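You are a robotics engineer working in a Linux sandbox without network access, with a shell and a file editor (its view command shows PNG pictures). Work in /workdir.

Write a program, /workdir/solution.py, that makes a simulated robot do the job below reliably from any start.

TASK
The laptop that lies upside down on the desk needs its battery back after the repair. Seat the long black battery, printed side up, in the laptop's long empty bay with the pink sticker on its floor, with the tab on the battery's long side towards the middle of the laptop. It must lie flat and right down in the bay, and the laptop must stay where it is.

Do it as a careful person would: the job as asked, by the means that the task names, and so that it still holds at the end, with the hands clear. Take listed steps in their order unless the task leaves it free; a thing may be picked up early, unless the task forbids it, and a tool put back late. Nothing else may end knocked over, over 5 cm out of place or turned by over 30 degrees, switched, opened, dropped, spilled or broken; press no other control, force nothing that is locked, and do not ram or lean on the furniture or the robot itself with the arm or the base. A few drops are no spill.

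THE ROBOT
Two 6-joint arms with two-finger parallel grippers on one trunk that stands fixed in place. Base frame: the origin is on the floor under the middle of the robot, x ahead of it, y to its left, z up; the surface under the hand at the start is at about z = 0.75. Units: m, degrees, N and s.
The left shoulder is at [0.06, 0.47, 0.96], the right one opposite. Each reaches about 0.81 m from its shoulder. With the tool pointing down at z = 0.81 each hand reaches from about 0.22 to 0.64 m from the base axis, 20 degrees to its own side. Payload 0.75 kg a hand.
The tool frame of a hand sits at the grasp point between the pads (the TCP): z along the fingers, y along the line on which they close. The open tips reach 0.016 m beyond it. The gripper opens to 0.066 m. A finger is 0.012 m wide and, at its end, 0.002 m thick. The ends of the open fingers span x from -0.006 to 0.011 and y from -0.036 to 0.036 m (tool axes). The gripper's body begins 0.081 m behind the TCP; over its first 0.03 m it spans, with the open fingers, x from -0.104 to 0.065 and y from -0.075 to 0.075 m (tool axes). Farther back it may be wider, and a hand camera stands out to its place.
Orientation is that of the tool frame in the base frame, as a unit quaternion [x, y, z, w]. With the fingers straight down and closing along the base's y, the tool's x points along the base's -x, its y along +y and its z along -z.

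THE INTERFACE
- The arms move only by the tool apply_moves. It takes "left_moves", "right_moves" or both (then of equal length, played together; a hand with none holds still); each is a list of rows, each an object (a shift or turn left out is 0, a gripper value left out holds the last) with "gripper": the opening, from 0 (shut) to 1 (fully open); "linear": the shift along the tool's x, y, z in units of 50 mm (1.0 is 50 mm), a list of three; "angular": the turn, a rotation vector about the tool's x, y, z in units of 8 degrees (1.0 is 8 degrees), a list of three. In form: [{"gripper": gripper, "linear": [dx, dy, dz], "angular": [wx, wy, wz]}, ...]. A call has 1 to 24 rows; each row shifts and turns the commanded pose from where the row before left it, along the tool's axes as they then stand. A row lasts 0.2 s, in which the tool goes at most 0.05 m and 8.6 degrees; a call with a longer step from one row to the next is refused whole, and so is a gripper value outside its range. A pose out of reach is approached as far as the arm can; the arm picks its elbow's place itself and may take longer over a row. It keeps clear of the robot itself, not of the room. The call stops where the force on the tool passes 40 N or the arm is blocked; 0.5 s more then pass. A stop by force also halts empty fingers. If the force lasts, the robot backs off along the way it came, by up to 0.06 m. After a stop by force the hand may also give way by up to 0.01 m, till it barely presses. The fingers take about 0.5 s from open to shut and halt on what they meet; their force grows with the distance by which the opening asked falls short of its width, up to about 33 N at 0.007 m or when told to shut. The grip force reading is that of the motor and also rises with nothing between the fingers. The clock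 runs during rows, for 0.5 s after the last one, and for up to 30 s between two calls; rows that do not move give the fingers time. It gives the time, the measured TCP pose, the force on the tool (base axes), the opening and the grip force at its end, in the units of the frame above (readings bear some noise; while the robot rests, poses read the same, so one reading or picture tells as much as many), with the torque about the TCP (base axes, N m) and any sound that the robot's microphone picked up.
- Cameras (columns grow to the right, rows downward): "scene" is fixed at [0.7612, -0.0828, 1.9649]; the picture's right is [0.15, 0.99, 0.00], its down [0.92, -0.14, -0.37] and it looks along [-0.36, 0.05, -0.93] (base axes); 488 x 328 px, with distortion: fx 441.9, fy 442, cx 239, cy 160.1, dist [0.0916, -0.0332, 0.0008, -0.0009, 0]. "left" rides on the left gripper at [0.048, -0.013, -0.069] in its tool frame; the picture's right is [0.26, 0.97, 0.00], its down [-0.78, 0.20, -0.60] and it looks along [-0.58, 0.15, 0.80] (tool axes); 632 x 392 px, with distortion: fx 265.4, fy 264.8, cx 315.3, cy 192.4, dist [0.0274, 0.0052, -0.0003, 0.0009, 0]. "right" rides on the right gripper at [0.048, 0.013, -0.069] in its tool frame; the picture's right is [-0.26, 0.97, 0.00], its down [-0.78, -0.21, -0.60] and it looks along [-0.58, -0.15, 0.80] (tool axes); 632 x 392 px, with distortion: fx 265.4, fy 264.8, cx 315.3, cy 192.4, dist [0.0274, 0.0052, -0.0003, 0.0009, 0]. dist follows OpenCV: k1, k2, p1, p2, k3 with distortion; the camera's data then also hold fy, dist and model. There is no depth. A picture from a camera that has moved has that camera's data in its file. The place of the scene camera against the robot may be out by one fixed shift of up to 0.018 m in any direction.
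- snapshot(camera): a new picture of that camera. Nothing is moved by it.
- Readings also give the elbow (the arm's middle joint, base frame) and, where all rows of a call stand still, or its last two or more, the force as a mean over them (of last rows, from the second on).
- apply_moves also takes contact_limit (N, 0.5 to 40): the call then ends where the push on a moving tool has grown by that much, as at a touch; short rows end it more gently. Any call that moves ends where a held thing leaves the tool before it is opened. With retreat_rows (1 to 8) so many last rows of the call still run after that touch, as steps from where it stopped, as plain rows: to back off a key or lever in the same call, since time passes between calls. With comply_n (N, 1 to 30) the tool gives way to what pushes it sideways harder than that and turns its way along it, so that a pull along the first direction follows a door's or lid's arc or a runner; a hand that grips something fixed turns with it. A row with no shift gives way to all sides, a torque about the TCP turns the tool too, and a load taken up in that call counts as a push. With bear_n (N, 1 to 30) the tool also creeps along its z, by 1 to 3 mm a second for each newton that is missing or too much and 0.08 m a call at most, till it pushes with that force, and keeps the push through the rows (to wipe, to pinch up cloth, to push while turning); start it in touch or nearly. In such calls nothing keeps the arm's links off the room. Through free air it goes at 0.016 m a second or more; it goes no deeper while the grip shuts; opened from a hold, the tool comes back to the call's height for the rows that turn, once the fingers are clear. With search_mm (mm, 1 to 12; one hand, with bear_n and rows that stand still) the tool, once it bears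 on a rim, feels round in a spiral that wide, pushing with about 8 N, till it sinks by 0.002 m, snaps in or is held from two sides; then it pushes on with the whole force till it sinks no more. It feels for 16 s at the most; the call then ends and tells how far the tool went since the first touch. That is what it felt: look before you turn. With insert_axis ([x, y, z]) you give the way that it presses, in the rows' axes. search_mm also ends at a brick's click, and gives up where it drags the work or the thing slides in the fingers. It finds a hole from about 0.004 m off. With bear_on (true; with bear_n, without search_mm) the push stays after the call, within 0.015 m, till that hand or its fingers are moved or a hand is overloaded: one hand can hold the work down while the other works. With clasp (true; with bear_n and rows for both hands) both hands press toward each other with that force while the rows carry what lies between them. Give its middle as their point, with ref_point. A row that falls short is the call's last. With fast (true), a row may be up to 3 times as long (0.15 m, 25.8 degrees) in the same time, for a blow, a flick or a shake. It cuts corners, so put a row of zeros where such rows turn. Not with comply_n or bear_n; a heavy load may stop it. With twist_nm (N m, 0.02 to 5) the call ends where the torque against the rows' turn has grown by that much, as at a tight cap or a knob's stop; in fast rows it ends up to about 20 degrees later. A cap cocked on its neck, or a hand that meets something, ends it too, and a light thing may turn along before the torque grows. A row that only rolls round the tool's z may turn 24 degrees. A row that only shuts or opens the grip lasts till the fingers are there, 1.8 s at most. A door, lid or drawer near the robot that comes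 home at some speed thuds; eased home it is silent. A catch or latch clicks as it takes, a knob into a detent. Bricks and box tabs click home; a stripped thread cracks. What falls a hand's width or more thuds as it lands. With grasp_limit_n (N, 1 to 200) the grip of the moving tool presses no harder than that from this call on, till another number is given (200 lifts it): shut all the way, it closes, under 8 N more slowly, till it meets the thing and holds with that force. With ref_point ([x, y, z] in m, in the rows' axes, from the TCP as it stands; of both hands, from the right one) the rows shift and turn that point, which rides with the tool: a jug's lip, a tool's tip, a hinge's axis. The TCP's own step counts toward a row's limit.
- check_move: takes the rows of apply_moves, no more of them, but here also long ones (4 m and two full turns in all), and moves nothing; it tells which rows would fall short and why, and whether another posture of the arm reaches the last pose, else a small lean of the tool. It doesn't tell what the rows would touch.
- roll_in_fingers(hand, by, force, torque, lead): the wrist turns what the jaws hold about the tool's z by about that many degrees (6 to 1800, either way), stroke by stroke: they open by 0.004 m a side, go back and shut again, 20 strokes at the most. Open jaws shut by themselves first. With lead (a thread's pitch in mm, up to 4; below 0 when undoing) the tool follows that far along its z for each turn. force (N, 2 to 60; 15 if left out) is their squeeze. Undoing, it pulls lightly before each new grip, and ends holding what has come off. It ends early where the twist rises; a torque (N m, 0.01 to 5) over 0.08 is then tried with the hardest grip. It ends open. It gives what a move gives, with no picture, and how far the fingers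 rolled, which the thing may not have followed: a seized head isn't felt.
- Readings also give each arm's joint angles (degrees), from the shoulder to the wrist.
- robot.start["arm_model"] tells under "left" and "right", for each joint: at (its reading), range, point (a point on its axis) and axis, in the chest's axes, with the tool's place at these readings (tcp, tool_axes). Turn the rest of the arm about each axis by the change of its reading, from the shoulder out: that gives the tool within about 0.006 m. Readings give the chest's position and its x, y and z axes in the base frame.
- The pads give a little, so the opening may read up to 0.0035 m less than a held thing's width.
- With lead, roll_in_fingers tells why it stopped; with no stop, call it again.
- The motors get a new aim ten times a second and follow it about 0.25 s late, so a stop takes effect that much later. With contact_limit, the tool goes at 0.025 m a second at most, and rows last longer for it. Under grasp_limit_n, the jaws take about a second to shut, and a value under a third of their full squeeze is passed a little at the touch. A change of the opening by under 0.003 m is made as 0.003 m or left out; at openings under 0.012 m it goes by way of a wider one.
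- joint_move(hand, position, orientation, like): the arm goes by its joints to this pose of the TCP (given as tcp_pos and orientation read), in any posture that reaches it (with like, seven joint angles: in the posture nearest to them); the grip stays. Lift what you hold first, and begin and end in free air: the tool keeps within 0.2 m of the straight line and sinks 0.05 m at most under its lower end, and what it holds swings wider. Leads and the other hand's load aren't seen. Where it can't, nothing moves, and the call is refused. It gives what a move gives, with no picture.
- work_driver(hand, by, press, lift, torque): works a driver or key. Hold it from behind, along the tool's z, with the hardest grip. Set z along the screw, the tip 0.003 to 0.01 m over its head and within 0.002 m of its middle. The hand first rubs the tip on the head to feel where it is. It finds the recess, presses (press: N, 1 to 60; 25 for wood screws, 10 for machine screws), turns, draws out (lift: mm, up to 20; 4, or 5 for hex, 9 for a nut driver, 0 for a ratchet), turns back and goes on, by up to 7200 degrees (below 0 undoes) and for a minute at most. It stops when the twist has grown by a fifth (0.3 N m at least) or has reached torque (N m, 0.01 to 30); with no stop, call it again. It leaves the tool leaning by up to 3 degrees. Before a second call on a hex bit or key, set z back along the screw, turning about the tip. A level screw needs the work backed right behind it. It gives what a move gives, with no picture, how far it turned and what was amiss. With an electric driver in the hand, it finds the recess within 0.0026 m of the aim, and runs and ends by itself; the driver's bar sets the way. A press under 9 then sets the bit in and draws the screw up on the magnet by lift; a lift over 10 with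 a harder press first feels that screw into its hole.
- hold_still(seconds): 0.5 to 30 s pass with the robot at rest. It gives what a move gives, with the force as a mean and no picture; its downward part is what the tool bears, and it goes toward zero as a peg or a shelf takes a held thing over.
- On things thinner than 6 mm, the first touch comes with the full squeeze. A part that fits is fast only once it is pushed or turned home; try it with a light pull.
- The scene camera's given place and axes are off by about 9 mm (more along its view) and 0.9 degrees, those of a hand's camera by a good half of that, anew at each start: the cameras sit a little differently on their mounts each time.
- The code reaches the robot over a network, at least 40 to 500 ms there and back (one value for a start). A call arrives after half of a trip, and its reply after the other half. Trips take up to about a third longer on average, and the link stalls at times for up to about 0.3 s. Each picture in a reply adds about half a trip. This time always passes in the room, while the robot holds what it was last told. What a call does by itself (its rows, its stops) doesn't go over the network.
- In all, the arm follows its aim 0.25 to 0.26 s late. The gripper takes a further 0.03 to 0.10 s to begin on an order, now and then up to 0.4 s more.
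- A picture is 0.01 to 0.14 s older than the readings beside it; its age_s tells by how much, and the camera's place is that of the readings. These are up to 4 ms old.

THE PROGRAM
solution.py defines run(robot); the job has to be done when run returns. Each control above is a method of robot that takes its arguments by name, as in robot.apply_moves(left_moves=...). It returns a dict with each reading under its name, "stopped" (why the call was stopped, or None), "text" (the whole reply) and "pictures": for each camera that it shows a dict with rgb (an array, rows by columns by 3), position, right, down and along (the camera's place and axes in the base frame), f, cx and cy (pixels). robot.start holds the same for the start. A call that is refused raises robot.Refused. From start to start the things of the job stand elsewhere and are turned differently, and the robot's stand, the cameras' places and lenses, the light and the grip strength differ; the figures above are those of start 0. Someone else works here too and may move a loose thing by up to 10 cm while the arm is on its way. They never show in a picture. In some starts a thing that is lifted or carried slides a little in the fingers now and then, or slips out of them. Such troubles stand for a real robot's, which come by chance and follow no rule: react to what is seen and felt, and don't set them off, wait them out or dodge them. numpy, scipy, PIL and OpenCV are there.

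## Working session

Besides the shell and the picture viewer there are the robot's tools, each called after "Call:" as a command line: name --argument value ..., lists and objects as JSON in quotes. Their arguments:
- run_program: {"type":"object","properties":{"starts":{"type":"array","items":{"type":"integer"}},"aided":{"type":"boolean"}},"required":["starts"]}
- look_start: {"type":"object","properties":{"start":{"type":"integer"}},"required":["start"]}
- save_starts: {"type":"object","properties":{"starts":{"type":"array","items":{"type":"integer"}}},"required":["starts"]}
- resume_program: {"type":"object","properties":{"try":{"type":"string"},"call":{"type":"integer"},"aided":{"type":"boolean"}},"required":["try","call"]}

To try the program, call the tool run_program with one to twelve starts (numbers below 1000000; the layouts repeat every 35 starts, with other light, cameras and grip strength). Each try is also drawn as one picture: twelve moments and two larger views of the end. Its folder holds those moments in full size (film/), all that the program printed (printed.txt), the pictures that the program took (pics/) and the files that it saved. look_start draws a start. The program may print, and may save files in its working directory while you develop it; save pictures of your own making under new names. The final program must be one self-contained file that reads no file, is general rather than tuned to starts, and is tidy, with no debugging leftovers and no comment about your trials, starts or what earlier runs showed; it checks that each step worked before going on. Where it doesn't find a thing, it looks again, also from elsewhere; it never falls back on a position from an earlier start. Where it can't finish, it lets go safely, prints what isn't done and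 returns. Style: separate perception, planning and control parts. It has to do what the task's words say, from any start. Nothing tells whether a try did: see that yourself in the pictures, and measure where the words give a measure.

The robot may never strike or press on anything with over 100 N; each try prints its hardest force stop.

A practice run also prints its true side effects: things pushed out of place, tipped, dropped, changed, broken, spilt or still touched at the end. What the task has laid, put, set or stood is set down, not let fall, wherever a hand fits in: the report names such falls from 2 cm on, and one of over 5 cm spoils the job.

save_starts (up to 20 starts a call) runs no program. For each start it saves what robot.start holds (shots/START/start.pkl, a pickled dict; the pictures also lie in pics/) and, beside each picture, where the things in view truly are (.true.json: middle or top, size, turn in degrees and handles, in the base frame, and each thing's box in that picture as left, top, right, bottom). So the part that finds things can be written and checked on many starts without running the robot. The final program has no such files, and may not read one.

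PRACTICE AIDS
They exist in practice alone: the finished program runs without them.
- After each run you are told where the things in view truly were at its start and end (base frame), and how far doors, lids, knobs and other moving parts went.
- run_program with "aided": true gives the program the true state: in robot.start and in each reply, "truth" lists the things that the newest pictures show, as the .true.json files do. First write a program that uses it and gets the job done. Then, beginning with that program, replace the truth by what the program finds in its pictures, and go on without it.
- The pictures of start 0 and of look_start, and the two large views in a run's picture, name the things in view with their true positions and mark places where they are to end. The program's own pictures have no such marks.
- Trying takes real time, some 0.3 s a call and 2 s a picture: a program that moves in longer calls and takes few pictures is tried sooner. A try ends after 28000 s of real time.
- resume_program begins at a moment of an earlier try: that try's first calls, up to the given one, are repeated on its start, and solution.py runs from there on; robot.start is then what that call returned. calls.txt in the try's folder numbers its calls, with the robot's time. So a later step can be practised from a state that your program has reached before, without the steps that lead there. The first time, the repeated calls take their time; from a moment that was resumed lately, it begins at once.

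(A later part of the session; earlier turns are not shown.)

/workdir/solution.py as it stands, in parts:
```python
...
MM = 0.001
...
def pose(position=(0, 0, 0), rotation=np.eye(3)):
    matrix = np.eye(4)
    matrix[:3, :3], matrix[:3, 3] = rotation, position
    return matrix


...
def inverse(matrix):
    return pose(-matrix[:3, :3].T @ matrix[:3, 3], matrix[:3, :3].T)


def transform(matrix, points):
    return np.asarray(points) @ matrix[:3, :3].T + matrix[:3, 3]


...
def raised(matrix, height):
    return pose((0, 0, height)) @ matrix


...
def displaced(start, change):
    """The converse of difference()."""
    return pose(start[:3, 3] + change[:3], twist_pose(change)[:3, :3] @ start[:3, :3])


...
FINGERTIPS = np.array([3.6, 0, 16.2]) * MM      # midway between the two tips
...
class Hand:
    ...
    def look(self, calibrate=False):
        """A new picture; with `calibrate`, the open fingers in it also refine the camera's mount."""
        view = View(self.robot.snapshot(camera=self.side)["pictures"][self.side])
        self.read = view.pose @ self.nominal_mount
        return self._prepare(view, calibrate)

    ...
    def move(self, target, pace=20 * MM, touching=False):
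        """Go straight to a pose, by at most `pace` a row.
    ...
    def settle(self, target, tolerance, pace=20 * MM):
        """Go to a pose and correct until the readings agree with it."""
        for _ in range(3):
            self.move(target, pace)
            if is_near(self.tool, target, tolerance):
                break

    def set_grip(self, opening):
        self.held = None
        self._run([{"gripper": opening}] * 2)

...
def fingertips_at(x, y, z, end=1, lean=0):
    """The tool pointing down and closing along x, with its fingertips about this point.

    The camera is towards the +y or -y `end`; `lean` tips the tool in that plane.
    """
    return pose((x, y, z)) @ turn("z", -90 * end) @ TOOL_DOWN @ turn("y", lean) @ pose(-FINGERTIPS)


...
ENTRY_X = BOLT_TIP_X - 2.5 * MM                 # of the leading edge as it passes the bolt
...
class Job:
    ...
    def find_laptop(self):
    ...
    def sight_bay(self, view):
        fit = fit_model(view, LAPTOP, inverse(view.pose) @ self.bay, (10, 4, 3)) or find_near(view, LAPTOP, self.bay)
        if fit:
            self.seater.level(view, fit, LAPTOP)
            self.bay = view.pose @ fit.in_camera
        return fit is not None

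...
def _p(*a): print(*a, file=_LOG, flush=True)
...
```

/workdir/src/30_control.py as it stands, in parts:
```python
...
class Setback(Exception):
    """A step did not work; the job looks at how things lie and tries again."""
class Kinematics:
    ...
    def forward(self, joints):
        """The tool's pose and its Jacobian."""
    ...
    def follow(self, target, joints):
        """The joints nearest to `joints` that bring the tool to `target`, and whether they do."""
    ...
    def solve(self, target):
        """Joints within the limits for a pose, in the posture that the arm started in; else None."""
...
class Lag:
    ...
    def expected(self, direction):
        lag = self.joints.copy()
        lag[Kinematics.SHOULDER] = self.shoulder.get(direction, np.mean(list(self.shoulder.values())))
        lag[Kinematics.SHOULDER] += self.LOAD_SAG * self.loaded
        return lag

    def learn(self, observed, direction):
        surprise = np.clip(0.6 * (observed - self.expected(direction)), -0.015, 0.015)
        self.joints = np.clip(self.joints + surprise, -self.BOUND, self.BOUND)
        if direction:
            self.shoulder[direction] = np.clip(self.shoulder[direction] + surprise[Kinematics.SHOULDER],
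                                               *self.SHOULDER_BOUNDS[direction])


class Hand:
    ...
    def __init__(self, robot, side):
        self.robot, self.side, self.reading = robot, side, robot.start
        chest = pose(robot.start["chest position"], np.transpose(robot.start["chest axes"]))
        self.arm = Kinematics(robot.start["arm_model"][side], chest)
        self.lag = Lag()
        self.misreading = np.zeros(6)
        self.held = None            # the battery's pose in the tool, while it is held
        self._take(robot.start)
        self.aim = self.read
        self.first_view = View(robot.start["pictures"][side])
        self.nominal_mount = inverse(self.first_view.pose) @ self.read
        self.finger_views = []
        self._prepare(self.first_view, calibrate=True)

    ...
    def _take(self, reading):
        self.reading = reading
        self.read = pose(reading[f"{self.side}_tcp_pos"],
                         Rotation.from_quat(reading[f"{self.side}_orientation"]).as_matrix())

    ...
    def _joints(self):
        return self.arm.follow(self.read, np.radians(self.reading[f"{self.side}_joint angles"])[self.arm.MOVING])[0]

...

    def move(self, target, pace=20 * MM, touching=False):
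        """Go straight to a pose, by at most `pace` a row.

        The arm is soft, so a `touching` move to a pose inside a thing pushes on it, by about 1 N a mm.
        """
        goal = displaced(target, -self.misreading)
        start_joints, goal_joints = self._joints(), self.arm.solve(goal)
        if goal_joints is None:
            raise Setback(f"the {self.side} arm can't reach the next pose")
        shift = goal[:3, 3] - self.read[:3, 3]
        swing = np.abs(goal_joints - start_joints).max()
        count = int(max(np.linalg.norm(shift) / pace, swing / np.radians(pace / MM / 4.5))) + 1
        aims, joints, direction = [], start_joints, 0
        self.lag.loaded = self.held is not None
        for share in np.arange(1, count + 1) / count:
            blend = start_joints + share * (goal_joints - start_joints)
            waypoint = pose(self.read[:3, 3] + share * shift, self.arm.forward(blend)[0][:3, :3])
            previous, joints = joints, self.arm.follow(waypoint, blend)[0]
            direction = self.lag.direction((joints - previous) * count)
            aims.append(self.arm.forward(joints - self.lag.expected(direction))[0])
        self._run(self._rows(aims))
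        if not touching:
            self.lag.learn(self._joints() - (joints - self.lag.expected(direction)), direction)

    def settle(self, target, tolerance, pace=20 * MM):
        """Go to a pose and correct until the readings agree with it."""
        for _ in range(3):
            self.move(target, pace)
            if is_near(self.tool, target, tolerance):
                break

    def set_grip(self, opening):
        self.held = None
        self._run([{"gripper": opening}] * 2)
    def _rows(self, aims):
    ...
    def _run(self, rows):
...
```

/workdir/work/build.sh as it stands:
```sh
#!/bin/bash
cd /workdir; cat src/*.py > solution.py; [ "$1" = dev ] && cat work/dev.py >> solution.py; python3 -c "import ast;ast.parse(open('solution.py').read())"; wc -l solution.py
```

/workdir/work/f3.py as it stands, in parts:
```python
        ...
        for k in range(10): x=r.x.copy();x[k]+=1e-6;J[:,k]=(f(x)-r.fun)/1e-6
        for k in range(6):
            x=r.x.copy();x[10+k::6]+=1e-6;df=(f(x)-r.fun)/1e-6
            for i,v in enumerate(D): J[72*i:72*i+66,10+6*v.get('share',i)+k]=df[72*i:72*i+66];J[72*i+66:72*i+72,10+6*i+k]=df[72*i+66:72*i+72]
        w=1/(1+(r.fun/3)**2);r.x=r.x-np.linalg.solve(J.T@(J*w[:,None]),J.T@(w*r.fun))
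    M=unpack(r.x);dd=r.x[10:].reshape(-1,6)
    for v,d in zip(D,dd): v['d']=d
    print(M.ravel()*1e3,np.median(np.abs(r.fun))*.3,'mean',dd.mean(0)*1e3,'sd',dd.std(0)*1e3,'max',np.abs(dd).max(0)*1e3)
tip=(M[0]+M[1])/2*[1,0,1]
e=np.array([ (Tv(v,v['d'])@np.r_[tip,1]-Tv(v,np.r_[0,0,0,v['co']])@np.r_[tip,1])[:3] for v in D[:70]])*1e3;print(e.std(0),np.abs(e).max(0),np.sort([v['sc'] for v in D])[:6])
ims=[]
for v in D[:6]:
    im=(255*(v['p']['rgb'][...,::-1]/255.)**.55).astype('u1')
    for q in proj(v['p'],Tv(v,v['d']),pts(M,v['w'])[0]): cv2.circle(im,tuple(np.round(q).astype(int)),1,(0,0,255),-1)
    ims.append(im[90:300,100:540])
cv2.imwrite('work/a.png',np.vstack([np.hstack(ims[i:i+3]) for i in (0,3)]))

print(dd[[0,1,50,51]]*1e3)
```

```bash
cd /workdir && grep -v "fit \| truth\|BAY T\|bat True\|grip" runs/023_start0/dev.txt | cut -c1-400 | sed 's/lag.* t / t /' | tail -28; python3 - <<'E'
import cv2,glob,numpy as np
fs=sorted(glob.glob('runs/023_start0/pics/*left.png'))[2:8]
ims=[cv2.resize((255*(cv2.imread(f)[60:250,200:430]/255.)**0.7).astype(np.uint8),None,fx=2,fy=2,interpolation=cv2.INTER_CUBIC) for f in fs]
cv2.imwrite('work/tmp.png',np.vstack([np.hstack(ims[:3]),np.hstack(ims[3:])]))
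E
```

```text
TRUTH [('laptop battery', [0.436, 0.127, 0.775], None), ('battery lock slider', [0.467, 0.225, 0.777], 0.006), ('laptop', [0.52, 0.168, 0.771], None)]
 #137 l to [490.8 222.2 805.2] miss [-2.3  1.4 -4.3  0.3  0.5  0.1] F [-14.3, 8.6, 2.4]  t 199.6
 #138 l to [490.8 222.2 805.2] miss [-1.2  1.6 -3.8  0.   0.4  0.1] F [-0.6, -0.2, -9.2]  t 200.6
 #139 l to [490.8 222.2 805.2] miss [ 0.5  0.6  0.3 -0.3 -0.   0.1] F [8.0, -5.0, -6.4]  t 201.4
 #140 l to [490.8 222.2 789.2] miss [ 0.9  1.7  7.8  0.1  0.  -0.2] F [-12.1, 8.3, 14.9]  t 203.4
 #141 l to [482.8 222.4 789.2] miss [ 7.3  0.6  7.9 -0.  -1.  -0.2] F [17.1, -9.0, -2.2]  t 205.2
   tips [57.6 97.7 -0.1]
TRUTH [('laptop battery', [0.436, 0.127, 0.775], None), ('battery lock slider', [0.467, 0.225, 0.777], 0.006), ('laptop', [0.52, 0.168, 0.771], None)]
 #143 l to [478.8 222.5 789.2] miss [ 6.4  0.1  8.  -0.3 -1.2 -0.4] F [8.7, -4.4, -5.2]  t 207.4
   tips [52.7 97.1 -0. ]
TRUTH [('laptop battery', [0.436, 0.127, 0.775], None), ('battery lock slider', [0.467, 0.225, 0.777], 0.0058), ('laptop', [0.52, 0.168, 0.771], None)]
 #145 l to [475.8 222.6 789.2] miss [ 9.3  0.4  8.  -0.3 -1.3 -0.4] F [14.4, -5.3, 12.1]  t 209.6
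   tips [52.7 97.5 -0. ]
TRUTH [('laptop battery', [0.436, 0.127, 0.775], None), ('battery lock slider', [0.467, 0.225, 0.777], 0.0059), ('laptop', [0.52, 0.168, 0.771], None)]
 #147 l to [472.8 222.7 789.2] miss [ 8.3 -0.1  8.1 -0.4 -1.4 -0.4] F [9.1, -2.2, 0.5]  t 211.9
   tips [48.7 97.   0.1]
TRUTH [('laptop battery', [0.436, 0.127, 0.775], None), ('battery lock slider', [0.463, 0.225, 0.777], 0.002), ('laptop', [0.52, 0.168, 0.771], None)]
 #149 l to [469.8 222.7 789.2] miss [11.1 -0.1  8.1 -0.4 -1.7 -0.3] F [17.7, -7.7, 8.5]  t 214.1
   tips [48.6 97.   0.1]
TRUTH [('laptop battery', [0.436, 0.127, 0.775], None), ('battery lock slider', [0.463, 0.225, 0.777], 0.0018), ('laptop', [0.52, 0.168, 0.771], None)]
   NOTE heard: click
 #151 l to [466.8 222.8 789.2] miss [ 7.4 -0.5  9.  -0.3 -1.3 -0.3] F [16.3, -9.2, -4.4]  t 216.7
   tips [41.8 96.6  1. ]
TRUTH [('laptop battery', [0.436, 0.127, 0.775], None), ('battery lock slider', [0.461, 0.225, 0.777], -0.0), ('laptop', [0.52, 0.168, 0.771], None)]
 #153 l to [474.2 222.3 818.2] miss [-0.6 -0.6 -0.1 -0.2 -0.2  0. ] F [-0.1, -1.1, -8.0]  t 218.2
 #155 l to [467.7 215.8 837.2] miss [ 0.9  1.9  1.   0.2 -0.3 -0.5] F [0.2, 1.0, -8.8]  t 220.4
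INBAY [-0.1 -0.3  3.7 -0.3  0.   0.1]
TRUTH [('laptop battery', [0.436, 0.127, 0.775], None), ('battery lock slider', [0.461, 0.225, 0.777], -0.0), ('laptop', [0.52, 0.168, 0.771], None)]
```

View /workdir/work/tmp.png

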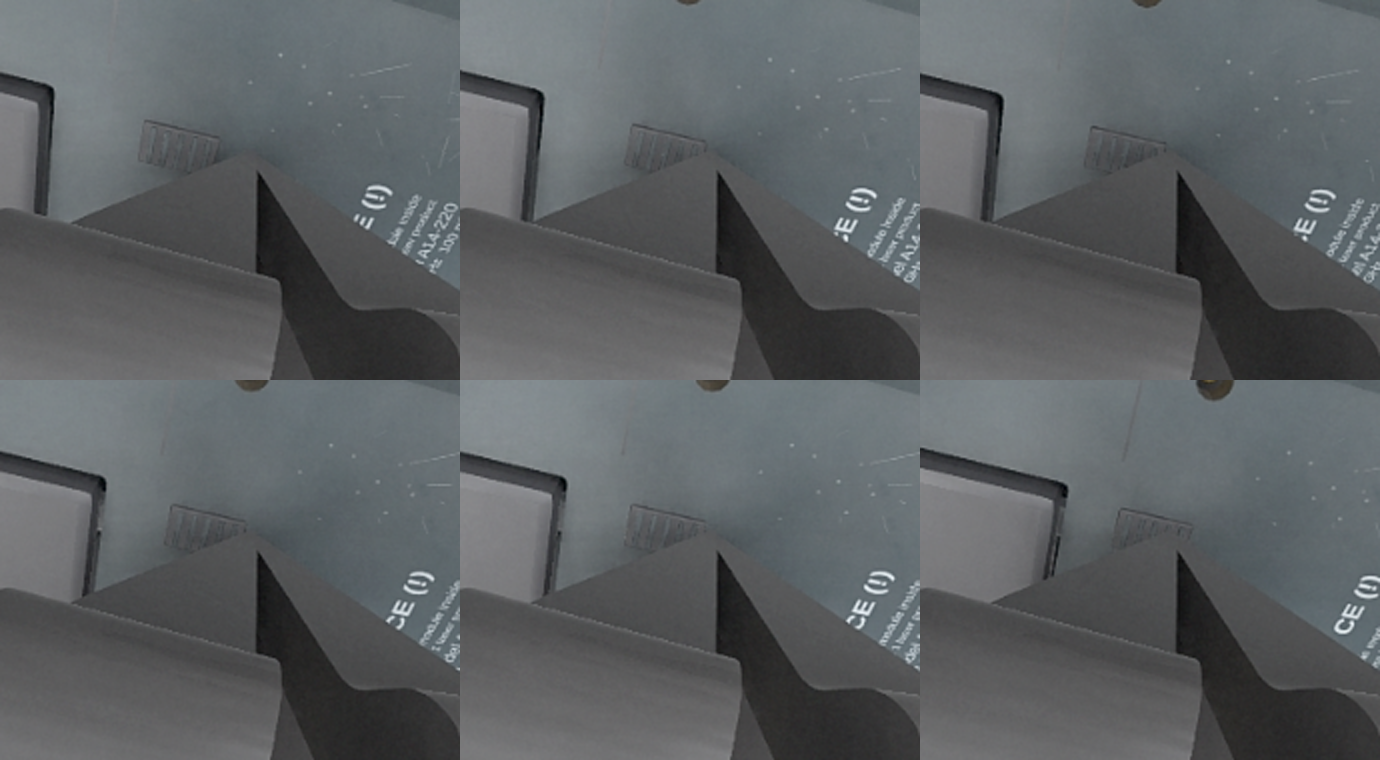

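```bash
cd /workdir
cat > work/exp9.py <<'E'
def _truth(r):
    o=r.snapshot(camera='left'); t={t['name']:t for t in o.get('truth',[])}
    s=t.get('battery lock slider',{}).get('now'); _p('TRUTH',s,t['laptop']['centre'],t['laptop']['yaw']); return s
_K=[]
def look_lock(job,r):
    hand=job.seater
    hand.move(raised(hand.tool,0.02),pace=6*MM)
    hand.set_grip(1)
    hand.move(job.bay@fingertips_at(0.035,0.09,0.035))
    v=hand.look(); job.sight_bay(v); s=_truth(r); _K.append((_REC[-1],inverse(v.pose)@job.bay,s)); _pk.dump(_K,open('knob.pkl','wb')); return s
def experiment(r):
    job=Job(r); job.find_laptop(); hand=job.seater
    hand.move(job.bay@fingertips_at(0.035,0.09,0.035))
    s=look_lock(job,r)
    for mode,depth in (('top',8),('top',8),('side',6),('side',8)):
        d=1 if s<0.003 else -1
        mid=40+1e3*s
        x0=mid-d*(2 if mode=='top' else 10)
        at=lambda x,z: job.bay@fingertips_at(x*MM,0.097,z*MM)
        _p('MODE',mode,d)
        hand.set_grip(0)
        hand.settle(at(x0,7),2*MM,pace=5*MM)
        hand.move(at(x0,-depth),pace=2.5*MM,touching=True); _p('   tips',transform(inverse(job.bay)@hand.tool,FINGERTIPS)*1e3)
        for x in x0+d*np.arange(8,28,3):
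            hand.move(at(x,-depth),pace=2*MM,touching=True); _p('   tips',transform(inverse(job.bay)@hand.tool,FINGERTIPS)*1e3,'cmd',x)
            if 'click' in hand.reading['text']: _p({k:v for k,v in hand.reading.items() if not k.startswith(('left','right','chest','text','truth'))}); break
        s=look_lock(job,r)
E
work/build.sh dev && cat work/exp9.py >> solution.py
```

```text
1452 solution.py
```

Call:
run_program --starts '[101,102,103,104]' --aided true

```text
start 101: the program ran to its end; ended at 99 s after 63 calls; force stops 0; side effects: none; picture: runs/024_start101/film.png
truly, at the start (base frame, m): laptop battery middle [0.531, -0.198, 0.759], turned -82.0 degrees; battery bay top [0.48, 0.078, 0.766], turned -90.0 degrees; cross head screwdriver middle [0.574, -0.4, 0.758], turned -90.0 degrees; battery lock slider middle [0.511, 0.175, 0.777], slid to 0.0 (shut 0.0, open 0.006); brown notebook cover middle [0.686, -0.485, 0.765], turned to -0.0 degrees (shut 0.0, open 180.0); brown notebook middle [0.686, -0.485, 0.761], turned -78.0 degrees; blue memory module middle [0.565, 0.11, 0.775], turned -90.0 degrees; laptop middle [0.57, 0.118, 0.771], turned -90.0 degrees; usb charger middle [0.754, -0.288, 0.764], turned 124.0 degrees; laptop lid middle [0.57, 0.117, 0.754], turned to -0.0 degrees (shut 0.0, open 130.0); white usb plug middle [0.792, -0.263, 0.764], turned 124.0 degrees
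truly, at the end (base frame, m): laptop battery middle [0.531, -0.198, 0.759], turned -82.0 degrees; battery bay top [0.48, 0.077, 0.766], turned -90.0 degrees; battery lock slider middle [0.511, 0.175, 0.777], slid to 0.0 (shut 0.0, open 0.006); memory clip on the battery side middle [0.53, 0.12, 0.777], slid to 0.0 (shut 0.0, open 0.004); laptop middle [0.57, 0.117, 0.771], turned -90.0 degrees; blue memory module middle [0.565, 0.109, 0.775], turned -90.0 degrees; laptop lid middle [0.57, 0.117, 0.754], turned to -0.0 degrees (shut 0.0, open 130.0); white antenna wire middle [0.624, 0.112, 0.782]; black antenna wire middle [0.628, 0.115, 0.782]; crumpled tissue middle [0.817, 0.015, 0.76]; cross head screwdriver middle [0.574, -0.4, 0.758], turned -90.0 degrees; green memory module middle [0.907, 0.049, 0.752], turned -45.0 degrees; hard disk middle [0.917, 0.089, 0.757], turned -99.0 degrees; brown notebook cover middle [0.686, -0.485, 0.765], turned to -0.0 degrees (shut 0.0, open 180.0); wireless card middle [0.914, 0.311, 0.751], turned -165.0 degrees; brown notebook middle [0.686, -0.485, 0.761], turned -78.0 degrees
truly, parts that move: battery lock slider slides from 0 (shut) to 6 (open) mm: 0 at the start, 0 to 6 on the way, 0 at the end; brown notebook cover turns from 0 (shut) to 180 (open) degrees: -0 at the start, -0 to -0 on the way, -0 at the end; laptop lid turns from 0 (shut) to 130 (open) degrees: -0 at the start, -0 to -0 on the way, -0 at the end; memory clip on the battery side slides from 0 (shut) to 4 (open) mm: 0 at the start, 0 to 0 on the way, 0 at the end; memory clip on the disk side slides from 0 (shut) to 4 (open) mm: 0 at the start, 0 to 0 on the way, 0 at the end

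start 102: the program ran to its end; ended at 101 s after 64 calls; force stops 0; side effects: battery latch was changed; picture: runs/024_start102/film.png
truly, at the start (base frame, m): laptop battery middle [0.42, -0.183, 0.759], turned -162.0 degrees; battery bay top [0.48, 0.128, 0.766], turned -90.0 degrees; battery lock slider middle [0.511, 0.225, 0.777], slid to 0.0 (shut 0.0, open 0.006); memory clip on the battery side middle [0.53, 0.17, 0.777], slid to 0.0 (shut 0.0, open 0.004); blue memory module middle [0.565, 0.16, 0.775], turned -90.0 degrees; laptop middle [0.57, 0.168, 0.771], turned -90.0 degrees; laptop lid middle [0.57, 0.167, 0.754], turned to -0.0 degrees (shut 0.0, open 130.0); white antenna wire middle [0.624, 0.162, 0.782]; black antenna wire middle [0.628, 0.165, 0.782]; cross head screwdriver middle [0.574, -0.35, 0.758], turned -90.0 degrees
truly, at the end (base frame, m): laptop battery middle [0.42, -0.183, 0.759], turned -162.0 degrees; battery bay top [0.48, 0.128, 0.766], turned -90.0 degrees; battery lock slider middle [0.517, 0.225, 0.777], slid to 0.0059 (shut 0.0, open 0.006); memory clip on the battery side middle [0.53, 0.17, 0.777], slid to 0.0 (shut 0.0, open 0.004); laptop middle [0.57, 0.168, 0.771], turned -90.0 degrees; blue memory module middle [0.565, 0.16, 0.775], turned -90.0 degrees; laptop lid middle [0.57, 0.167, 0.754], turned to -0.0 degrees (shut 0.0, open 130.0); white antenna wire middle [0.624, 0.162, 0.782]; black antenna wire middle [0.628, 0.165, 0.782]; crumpled tissue middle [0.817, 0.065, 0.76]; cross head screwdriver middle [0.574, -0.35, 0.758], turned -90.0 degrees; hard disk middle [0.917, 0.139, 0.757], turned -99.0 degrees; brown notebook cover middle [0.686, -0.435, 0.765], turned to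 -0.0 degrees (shut 0.0, open 180.0); brown notebook middle [0.686, -0.435, 0.761], turned -78.0 degrees
truly, parts that move: battery lock slider slides from 0 (shut) to 6 (open) mm: 0 at the start, 0 to 6 on the way, 5.9 at the end; memory clip on the battery side slides from 0 (shut) to 4 (open) mm: 0 at the start, 0 to 0 on the way, 0 at the end; laptop lid turns from 0 (shut) to 130 (open) degrees: -0 at the start, -0 to -0 on the way, -0 at the end; brown notebook cover turns from 0 (shut) to 180 (open) degrees: -0 at the start, -0 to -0 on the way, -0 at the end; memory clip on the disk side slides from 0 (shut) to 4 (open) mm: 0 at the start, 0 to 0 on the way, 0 at the end

start 103: the program ran to its end; ended at 123 s after 66 calls; force stops 0; side effects: none; picture: runs/024_start103/film.png
truly, at the start (base frame, m): laptop battery middle [0.524, -0.165, 0.759], turned 47.0 degrees; battery bay top [0.48, 0.077, 0.766], turned -90.0 degrees; battery lock slider middle [0.511, 0.175, 0.777], slid to 0.0 (shut 0.0, open 0.006); memory clip on the battery side middle [0.53, 0.12, 0.777], slid to 0.0 (shut 0.0, open 0.004); blue memory module middle [0.565, 0.109, 0.775], turned -90.0 degrees; laptop middle [0.57, 0.117, 0.771], turned -90.0 degrees; laptop lid middle [0.57, 0.117, 0.754], turned to -0.0 degrees (shut 0.0, open 130.0); white antenna wire middle [0.624, 0.112, 0.782]; black antenna wire middle [0.628, 0.115, 0.782]; cross head screwdriver middle [0.573, -0.4, 0.758], turned -90.0 degrees
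truly, at the end (base frame, m): laptop battery middle [0.524, -0.165, 0.759], turned 47.0 degrees; battery bay top [0.48, 0.077, 0.766], turned -90.0 degrees; battery lock slider middle [0.511, 0.175, 0.777], slid to 0.0 (shut 0.0, open 0.006); memory clip on the battery side middle [0.53, 0.12, 0.777], slid to 0.0 (shut 0.0, open 0.004); laptop middle [0.57, 0.117, 0.771], turned -90.0 degrees; blue memory module middle [0.565, 0.109, 0.775], turned -90.0 degrees; white antenna wire middle [0.624, 0.112, 0.782]; black antenna wire middle [0.628, 0.115, 0.782]; crumpled tissue middle [0.817, 0.014, 0.76]; cross head screwdriver middle [0.573, -0.4, 0.758], turned -90.0 degrees; hard disk middle [0.917, 0.088, 0.757], turned -99.0 degrees; brown notebook cover middle [0.686, -0.486, 0.765], turned to -0.0 degrees (shut 0.0, open 180.0); brown notebook middle [0.686, -0.485, 0.761], turned -78.0 degrees
truly, parts that move: battery lock slider slides from 0 (shut) to 6 (open) mm: 0 at the start, 0 to 6 on the way, 0 at the end; memory clip on the battery side slides from 0 (shut) to 4 (open) mm: 0 at the start, 0 to 0 on the way, 0 at the end; laptop lid turns from 0 (shut) to 130 (open) degrees: -0 at the start, -0 to -0 on the way, -0 at the end; brown notebook cover turns from 0 (shut) to 180 (open) degrees: -0 at the start, -0 to -0 on the way, -0 at the end; memory clip on the disk side slides from 0 (shut) to 4 (open) mm: 0 at the start, 0 to 0 on the way, 0 at the end

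start 104: the program crashed; ended at 31 s after 16 calls; force stops 1, the hardest at 40 N; side effects: battery latch was changed; picture: runs/024_start104/film.png
truly, at the start (base frame, m): laptop battery middle [0.271, -0.05, 0.759], turned 108.0 degrees; battery bay top [0.38, 0.128, 0.766], turned -90.0 degrees; case screw middle [0.357, 0.323, 0.777], turned -90.0 degrees; battery lock slider middle [0.411, 0.225, 0.777], slid to 0.0 (shut 0.0, open 0.006); memory clip on the battery side middle [0.43, 0.17, 0.777], slid to 0.0 (shut 0.0, open 0.004); laptop middle [0.47, 0.168, 0.771], turned -90.0 degrees; blue memory module middle [0.465, 0.16, 0.775], turned -90.0 degrees; memory clip on the disk side middle [0.5, 0.17, 0.777], slid to 0.0 (shut 0.0, open 0.004); white antenna wire middle [0.524, 0.162, 0.782]; black antenna wire middle [0.528, 0.165, 0.782]; laptop lid middle [0.47, 0.167, 0.754], turned to -0.0 degrees (shut 0.0, open 130.0); cross head screwdriver middle [0.474, -0.35, 0.758], turned -90.0 degrees
truly, at the end (base frame, m): laptop battery middle [0.271, -0.05, 0.759], turned 108.0 degrees; battery bay top [0.38, 0.127, 0.766], turned -90.0 degrees; battery lock slider middle [0.415, 0.225, 0.777], slid to 0.0036 (shut 0.0, open 0.006); memory clip on the battery side middle [0.43, 0.17, 0.777], slid to 0.0 (shut 0.0, open 0.004); laptop middle [0.47, 0.167, 0.771], turned -90.0 degrees; blue memory module middle [0.465, 0.159, 0.775], turned -90.0 degrees; laptop lid middle [0.47, 0.167, 0.754], turned to -0.0 degrees (shut 0.0, open 130.0); white antenna wire middle [0.524, 0.162, 0.782]; black antenna wire middle [0.528, 0.165, 0.782]; cross head screwdriver middle [0.474, -0.35, 0.758], turned -90.0 degrees; crumpled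 tissue middle [0.717, 0.065, 0.76]; brown notebook cover middle [0.586, -0.435, 0.765], turned to -0.0 degrees (shut 0.0, open 180.0); brown notebook middle [0.586, -0.435, 0.761], turned -78.0 degrees; green notebook cover middle [0.639, -0.485, 0.757], turned to -0.0 degrees (shut 0.0, open 180.0); green notebook middle [0.639, -0.485, 0.753], turned -94.0 degrees; wireless card middle [0.814, 0.361, 0.751], turned -165.0 degrees
truly, parts that move: battery lock slider slides from 0 (shut) to 6 (open) mm: 0 at the start, 0 to 6 on the way, 3.6 at the end; memory clip on the battery side slides from 0 (shut) to 4 (open) mm: 0 at the start, 0 to 0 on the way, 0 at the end; memory clip on the disk side slides from 0 (shut) to 4 (open) mm: 0 at the start, 0 to 0 on the way, 0 at the end; laptop lid turns from 0 (shut) to 130 (open) degrees: -0 at the start, -0 to -0 on the way, -0 at the end; brown notebook cover turns from 0 (shut) to 180 (open) degrees: -0 at the start, -0 to -0 on the way, -0 at the end; green notebook cover turns from 0 (shut) to 180 (open) degrees: -0 at the start, -0 to -0 on the way, -0 at the end
Traceback (most recent call last):
  File "solution.py", line 1449, in run
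    if 'experiment' in globals(): experiment(r)
                                  ~~~~~~~~~~^^^
  File "solution.py", line 1477, in experiment
    hand.move(at(x,-depth),pace=2*MM,touching=True); _p('   tips',transform(inverse(job.bay)@hand.tool,FINGERTIPS)*1e3,'cmd',x)
    ~~~~~~~~~^^^^^^^^^^^^^^^^^^^^^^^^^^^^^^^^^^^^^^
  File "solution.py", line 1403, in g
    out = f(s, *a, **k)
  File "solution.py", line 788, in move
    self._run(self._rows(aims))
    ~~~~~~~~~^^^^^^^^^^^^^^^^^^
  File "solution.py", line 832, in _run
    raise Setback(f"a move was cut short: {self.reading['stopped'] or 'out of reach'}")
<run_path>.Setback: a move was cut short: stopped in row 7 (left hand): the force on the tool passed its limit at 40 N (the readings are from after the stop); the commanded pose is now the measured one
```

```bash
cd /workdir && for d in runs/024_*; do echo == $d; grep "MODE\|   tips\|TRUTH\|heard\|SETB\|{" $d/dev.txt | cut -c1-200 | sed 's/   tips//' | tr '\n' ' ' | sed 's/MODE/\nMODE/g; s/  */ /g'; echo; done
```

```text
== runs/024_start101
TRUTH 0.0 [0.57, 0.118, 0.771] -90.0 
MODE top 1 NOTE heard: click [43.3 95.9 0.3] [43.8 95.7 -0. ] cmd 46.0 [47.2 93.7 0.1] cmd 49.0 [49.1 93. 0.1] cmd 52.0 [52. 91.7 0.4] cmd 55.0 [54.3 90.7 0.4] cmd 58.0 [57.6 90.2 -0.6] cmd 61.0 [59.3 90. -0.5] cmd 64.0 TRUTH 0.006 [0.57, 0.117, 0.771] -90.0 
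MODE top -1 [49.2 96.6 -0.1] [46.4 98.1 0.6] cmd 40.0 [45.6 97.8 0.2] cmd 37.0 [42.6 98. 0.1] cmd 34.0 NOTE heard: click [39.9 98. 0.2] cmd 31.0 {'stopped': None, 'time': 55.6, 'heard': 'click', 'pictures': {}} TRUTH 0.0 [0.57, 0.117, 0.771] -90.0 
MODE side 1 [29.9 95.9 -0.7] [35.3 92.5 -0.8] cmd 38.0 NOTE heard: click [37.8 91.9 -0.7] cmd 41.0 {'stopped': None, 'time': 71.2, 'heard': 'click', 'pictures': {}} TRUTH 0.006 [0.57, 0.117, 0.771] -90.0 
MODE side -1 [57.7 96.5 -1.1] [54.2 99. -0.8] cmd 48.0 [53.9 99.3 -0.8] cmd 45.0 [52.5 99.3 -1. ] cmd 42.0 NOTE heard: click [ 48.8 100.7 -0.6] cmd 39.0 {'stopped': None, 'time': 93.3, 'heard': 'click', 'pictures': {}} TRUTH 0.0 [0.57, 0.117, 0.771] -90.0 
== runs/024_start102
TRUTH 0.0 [0.57, 0.168, 0.771] -90.0 
MODE top 1 [39.2 95.6 0.7] NOTE heard: click [44.1 95.3 0.5] cmd 46.0 {'stopped': None, 'time': 20.4, 'heard': 'click', 'pictures': {}} TRUTH 0.006 [0.57, 0.168, 0.771] -90.0 
MODE top -1 [51.1 96.1 0.4] [48.2 96.1 -0.1] cmd 40.0 [47.8 96.2 0.3] cmd 37.0 [43.7 95.9 0.2] cmd 34.0 [42.9 96.2 0.3] cmd 31.0 [35. 95.5 -1. ] cmd 28.0 [35.5 95.4 -0.8] cmd 25.0 [29. 95.5 -0.9] cmd 22.0 TRUTH 0.006 [0.57, 0.168, 0.771] -90.0 
MODE side -1 [56.9 95.7 -0.6] [53.6 96.7 -1. ] cmd 48.0 [53. 97.1 -0.2] cmd 45.0 [48.9 96.3 0.1] cmd 42.0 [45.7 95.7 -0. ] cmd 39.0 [42.8 95.2 0.1] cmd 36.0 [39.1 95.8 -0.1] cmd 33.0 [36.2 95.3 -0.3] cmd 30.0 TRUTH 0.0059 [0.57, 0.168, 0.771] -90.0 
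MODE side -1 [56.9 95.8 -0.5] [55.1 96.2 -1. ] cmd 47.9 [53. 97.3 -0.9] cmd 44.9 [50. 96.6 -0.1] cmd 41.9 [46.6 96. 0. ] cmd 38.9 [42.9 95.9 -0.3] cmd 35.9 [42.9 95.5 0.4] cmd 32.9 [37.1 96.4 -0.1] cmd 29.9 TRUTH 0.0059 [0.57, 0.168, 0.771] -90.0 
== runs/024_start103
TRUTH 0.0 [0.57, 0.117, 0.771] -90.0 
MODE top 1 [41.1 99.3 0.7] NOTE heard: click [46.6 97.2 0.5] cmd 46.0 {'stopped': None, 'time': 28.4, 'heard': 'click', 'pictures': {}} TRUTH 0.006 [0.57, 0.117, 0.771] -90.0 
MODE top -1 [49.5 96.5 0.3] [46.6 96.4 1. ] cmd 40.0 [43.8 96.1 0.9] cmd 37.0 [41.1 97.1 0.9] cmd 34.0 [40.8 97.2 0.6] cmd 31.0 [34.9 96.9 -0.1] cmd 28.0 [32.2 96.5 0. ] cmd 25.0 [28.5 97. -0.1] cmd 22.0 TRUTH 0.006 [0.57, 0.117, 0.771] -90.0 
MODE side -1 [57. 97.1 -0.3] [53.6 97.9 0.2] cmd 48.0 [50.5 95.8 1.4] cmd 45.0 [48.3 96.7 1.2] cmd 42.0 [44.5 96.9 1.3] cmd 39.0 [41.1 97.4 1.2] cmd 36.0 [39.7 97.5 1. ] cmd 33.0 [36.4 97.6 0.9] cmd 30.0 TRUTH 0.0059 [0.57, 0.117, 0.771] -90.0 
MODE side -1 [57.2 98. -0. ] [54.4 99.5 0.5] cmd 47.9 [54.2 99.6 0.3] cmd 44.9 NOTE heard: click [48.1 99. 0.4] cmd 41.9 {'stopped': None, 'time': 116.1, 'heard': 'click', 'pictures': {}} TRUTH 0.0 [0.57, 0.117, 0.771] -90.0 
== runs/024_start104
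TRUTH 0.0 [0.47, 0.168, 0.771] -90.0 
MODE top 1 NOTE heard: click [44.7 97. 2.1] [45. 97. 2.] cmd 46.0 [45.2 97. 2. ] cmd 49.0 !! SETBACK a move was cut short: stopped in row 7 (left hand): the force on the tool passed its limit at 40 N (the readings are from after the stop); the commanded pose is now the measured one hand.move(at(x,-depth),pace=2*MM,touching=True); _p('',transform(inverse(job.bay)@hand.tool,FINGERTIPS)*1e3,'cmd',x) raise Setback(f"a move was cut short: {self.reading['stopped'] or 'out of reach'}") 
```

```bash
cd /workdir && python3 - <<'E'
s=open('src/30_control.py').read()
old=s[s.index("    def move(self, target"):s.index("    def settle(self")]
new='''    def move(self, target, pace=20 * MM, touching=False):
        """Go straight to a pose, by at most `pace` a row.

        The arm is soft, so a `touching` move to a pose inside a thing pushes on it, by about 1 N a mm.
        """
        aimed, direction = self._go(self._joints(), displaced(target, -self.misreading), pace)
        if not touching:
            self.lag.learn(self._joints() - aimed, direction)

    def push_on(self, shift, pace=2 * MM):
        """Shift the goal of a touching move, without letting up on the push."""
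        self._go(self.goal_joints, pose(shift) @ self.arm.forward(self.goal_joints)[0], pace)

    def _go(self, start_joints, goal, pace):
        """Follow a straight line, aiming off by the lag; returns the joints' last aim and the shoulder's direction."""
        goal_joints = self.arm.solve(goal)
        if goal_joints is None:
            raise Setback(f"the {self.side} arm can't reach the next pose")
        start = self.arm.forward(start_joints)[0][:3, 3]
        shift, swing = goal[:3, 3] - start, goal_joints - start_joints
        count = int(max(np.linalg.norm(shift) / pace, np.abs(swing).max() / np.radians(pace / MM / 4.5))) + 1
        aims, joints, direction = [], start_joints, 0
        self.goal_joints, self.lag.loaded = goal_joints, self.held is not None
        for share in np.arange(1, count + 1) / count:
            blend = start_joints + share * swing
            waypoint = pose(start + share * shift, self.arm.forward(blend)[0][:3, :3])
            previous, joints = joints, self.arm.follow(waypoint, blend)[0]
            direction = self.lag.direction((joints - previous) * count)
            aims.append(joints - self.lag.expected(direction))
        self._run(self._rows([self.arm.forward(aim)[0] for aim in aims]))
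        return aims[-1], direction

'''
s=s.replace(old,new)
s=s.replace('''        self._take(robot.start)
        self.aim = self.read
''','''        self.heard = ""             # the sounds during its moves, since this was last cleared
        self._take(robot.start)
        self.aim, self.goal_joints = self.read, self._joints()
''')
s=s.replace('''        self.reading = reading
        self.read = pose(''','''        self.reading = reading
        self.heard += str(reading.get("heard") or "")
        self.read = pose(''')
open('src/30_control.py','w').write(s)
s=open('work/exp9.py').read()
a=s.index("    for mode,depth")
s=s[:a]+'''    for k in range(6):
        d=1 if s<0.003 else -1
        depth=3 if d>0 else (6,8,10)[k//2]
        x0=40+1e3*s-d*2-2
        at=lambda x,z: job.bay@fingertips_at(x*MM,0.098,z*MM)
        _p('MODE',depth,d)
        hand.set_grip(0)
        hand.settle(at(x0,7),2*MM,pace=5*MM); hand.heard=''
        try:
            hand.move(at(x0,-depth),pace=2.5*MM,touching=True); _p('   tips',transform(inverse(job.bay)@hand.tool,FINGERTIPS)*1e3,np.round(hand.reading['left_ft_force']))
            for n in range(8):
                if 'click' in hand.heard: break
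                hand.push_on(job.bay[:3,0]*d*3*MM); _p('   tips',transform(inverse(job.bay)@hand.tool,FINGERTIPS)*1e3,np.round(hand.reading['left_ft_force']))
        except Setback: pass
        s=look_lock(job,r)
'''
open('work/exp9.py','w').write(s)
E
work/build.sh dev && cat work/exp9.py >> solution.py
```

```text
1462 solution.py
```

Call:
run_program --starts '[102,103,104]' --aided true

```text
start 102: the program ran to its end; ended at 131 s after 104 calls; force stops 0; side effects: battery latch was changed; picture: runs/025_start102/film.png
truly, at the start (base frame, m): laptop battery middle [0.42, -0.183, 0.759], turned -162.0 degrees; battery bay top [0.48, 0.128, 0.766], turned -90.0 degrees; battery lock slider middle [0.511, 0.225, 0.777], slid to 0.0 (shut 0.0, open 0.006); memory clip on the battery side middle [0.53, 0.17, 0.777], slid to 0.0 (shut 0.0, open 0.004); blue memory module middle [0.565, 0.16, 0.775], turned -90.0 degrees; laptop middle [0.57, 0.168, 0.771], turned -90.0 degrees; laptop lid middle [0.57, 0.167, 0.754], turned to -0.0 degrees (shut 0.0, open 130.0); white antenna wire middle [0.624, 0.162, 0.782]; black antenna wire middle [0.628, 0.165, 0.782]; cross head screwdriver middle [0.574, -0.35, 0.758], turned -90.0 degrees
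truly, at the end (base frame, m): laptop battery middle [0.42, -0.183, 0.759], turned -162.0 degrees; battery bay top [0.48, 0.127, 0.766], turned -90.0 degrees; battery lock slider middle [0.517, 0.225, 0.777], slid to 0.006 (shut 0.0, open 0.006); memory clip on the battery side middle [0.53, 0.17, 0.777], slid to 0.0 (shut 0.0, open 0.004); laptop middle [0.57, 0.168, 0.771], turned -90.0 degrees; blue memory module middle [0.565, 0.16, 0.775], turned -90.0 degrees; laptop lid middle [0.57, 0.167, 0.754], turned to -0.0 degrees (shut 0.0, open 130.0); white antenna wire middle [0.624, 0.162, 0.782]; black antenna wire middle [0.628, 0.165, 0.782]; crumpled tissue middle [0.817, 0.065, 0.76]; cross head screwdriver middle [0.574, -0.35, 0.758], turned -90.0 degrees; green memory module middle [0.907, 0.099, 0.752], turned -45.0 degrees; hard disk middle [0.917, 0.139, 0.757], turned -99.0 degrees; brown notebook cover middle [0.686, -0.435, 0.765], turned to -0.0 degrees (shut 0.0, open 180.0); brown notebook middle [0.686, -0.435, 0.761], turned -78.0 degrees
truly, parts that move: battery lock slider slides from 0 (shut) to 6 (open) mm: 0 at the start, 0 to 6 on the way, 6 at the end; memory clip on the battery side slides from 0 (shut) to 4 (open) mm: 0 at the start, 0 to 0 on the way, 0 at the end; laptop lid turns from 0 (shut) to 130 (open) degrees: -0 at the start, -0 to -0 on the way, -0 at the end; brown notebook cover turns from 0 (shut) to 180 (open) degrees: -0 at the start, -0 to -0 on the way, -0 at the end; memory clip on the disk side slides from 0 (shut) to 4 (open) mm: 0 at the start, 0 to 0 on the way, 0 at the end

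start 103: the program ran to its end; ended at 155 s after 94 calls; force stops 0; side effects: battery latch was changed; picture: runs/025_start103/film.png
truly, at the start (base frame, m): laptop battery middle [0.524, -0.165, 0.759], turned 47.0 degrees; battery bay top [0.48, 0.077, 0.766], turned -90.0 degrees; battery lock slider middle [0.511, 0.175, 0.777], slid to 0.0 (shut 0.0, open 0.006); memory clip on the battery side middle [0.53, 0.12, 0.777], slid to 0.0 (shut 0.0, open 0.004); blue memory module middle [0.565, 0.109, 0.775], turned -90.0 degrees; laptop middle [0.57, 0.117, 0.771], turned -90.0 degrees; laptop lid middle [0.57, 0.117, 0.754], turned to -0.0 degrees (shut 0.0, open 130.0); white antenna wire middle [0.624, 0.112, 0.782]; black antenna wire middle [0.628, 0.115, 0.782]; cross head screwdriver middle [0.573, -0.4, 0.758], turned -90.0 degrees
truly, at the end (base frame, m): laptop battery middle [0.524, -0.165, 0.759], turned 47.0 degrees; battery bay top [0.48, 0.077, 0.766], turned -90.0 degrees; battery lock slider middle [0.517, 0.175, 0.777], slid to 0.006 (shut 0.0, open 0.006); memory clip on the battery side middle [0.53, 0.12, 0.777], slid to 0.0 (shut 0.0, open 0.004); laptop middle [0.57, 0.117, 0.771], turned -90.0 degrees; blue memory module middle [0.565, 0.109, 0.775], turned -90.0 degrees; white antenna wire middle [0.624, 0.112, 0.782]; black antenna wire middle [0.628, 0.115, 0.782]; crumpled tissue middle [0.817, 0.014, 0.76]; cross head screwdriver middle [0.573, -0.4, 0.758], turned -90.0 degrees; hard disk middle [0.917, 0.088, 0.757], turned -99.0 degrees; brown notebook cover middle [0.686, -0.486, 0.765], turned to -0.0 degrees (shut 0.0, open 180.0); brown notebook middle [0.686, -0.485, 0.761], turned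 -78.0 degrees
truly, parts that move: battery lock slider slides from 0 (shut) to 6 (open) mm: 0 at the start, 0 to 6 on the way, 6 at the end; memory clip on the battery side slides from 0 (shut) to 4 (open) mm: 0 at the start, 0 to 0 on the way, 0 at the end; laptop lid turns from 0 (shut) to 130 (open) degrees: -0 at the start, -0 to -0 on the way, -0 at the end; brown notebook cover turns from 0 (shut) to 180 (open) degrees: -0 at the start, -0 to -0 on the way, -0 at the end; memory clip on the disk side slides from 0 (shut) to 4 (open) mm: 0 at the start, 0 to 0 on the way, 0 at the end

start 104: the program ran to its end; ended at 123 s after 86 calls; force stops 0; side effects: battery latch was changed; picture: runs/025_start104/film.png
truly, at the start (base frame, m): laptop battery middle [0.271, -0.05, 0.759], turned 108.0 degrees; battery bay top [0.38, 0.128, 0.766], turned -90.0 degrees; case screw middle [0.357, 0.323, 0.777], turned -90.0 degrees; battery lock slider middle [0.411, 0.225, 0.777], slid to 0.0 (shut 0.0, open 0.006); memory clip on the battery side middle [0.43, 0.17, 0.777], slid to 0.0 (shut 0.0, open 0.004); laptop middle [0.47, 0.168, 0.771], turned -90.0 degrees; blue memory module middle [0.465, 0.16, 0.775], turned -90.0 degrees; memory clip on the disk side middle [0.5, 0.17, 0.777], slid to 0.0 (shut 0.0, open 0.004); white antenna wire middle [0.524, 0.162, 0.782]; black antenna wire middle [0.528, 0.165, 0.782]; laptop lid middle [0.47, 0.167, 0.754], turned to -0.0 degrees (shut 0.0, open 130.0); cross head screwdriver middle [0.474, -0.35, 0.758], turned -90.0 degrees
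truly, at the end (base frame, m): laptop battery middle [0.271, -0.05, 0.759], turned 108.0 degrees; battery bay top [0.38, 0.127, 0.766], turned -90.0 degrees; battery lock slider middle [0.417, 0.225, 0.777], slid to 0.006 (shut 0.0, open 0.006); memory clip on the battery side middle [0.43, 0.17, 0.777], slid to 0.0 (shut 0.0, open 0.004); laptop middle [0.47, 0.167, 0.771], turned -90.0 degrees; blue memory module middle [0.465, 0.159, 0.775], turned -90.0 degrees; laptop lid middle [0.47, 0.167, 0.754], turned to -0.0 degrees (shut 0.0, open 130.0); white antenna wire middle [0.524, 0.162, 0.782]; black antenna wire middle [0.528, 0.165, 0.782]; cross head screwdriver middle [0.474, -0.35, 0.758], turned -90.0 degrees; crumpled tissue middle [0.717, 0.065, 0.76]; brown notebook cover middle [0.586, -0.435, 0.765], turned to -0.0 degrees (shut 0.0, open 180.0); brown notebook middle [0.586, -0.435, 0.761], turned -78.0 degrees; green notebook cover middle [0.639, -0.485, 0.757], turned to -0.0 degrees (shut 0.0, open 180.0); green notebook middle [0.639, -0.485, 0.753], turned -94.0 degrees; wireless card middle [0.814, 0.361, 0.751], turned -165.0 degrees
truly, parts that move: battery lock slider slides from 0 (shut) to 6 (open) mm: 0 at the start, 0 to 6 on the way, 6 at the end; memory clip on the battery side slides from 0 (shut) to 4 (open) mm: 0 at the start, 0 to 0 on the way, 0 at the end; memory clip on the disk side slides from 0 (shut) to 4 (open) mm: 0 at the start, 0 to 0 on the way, 0 at the end; laptop lid turns from 0 (shut) to 130 (open) degrees: -0 at the start, -0 to -0 on the way, -0 at the end; brown notebook cover turns from 0 (shut) to 180 (open) degrees: -0 at the start, -0 to -0 on the way, -0 at the end; green notebook cover turns from 0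 (shut) to 180 (open) degrees: -0 at the start, -0 to -0 on the way, -0 at the end
```

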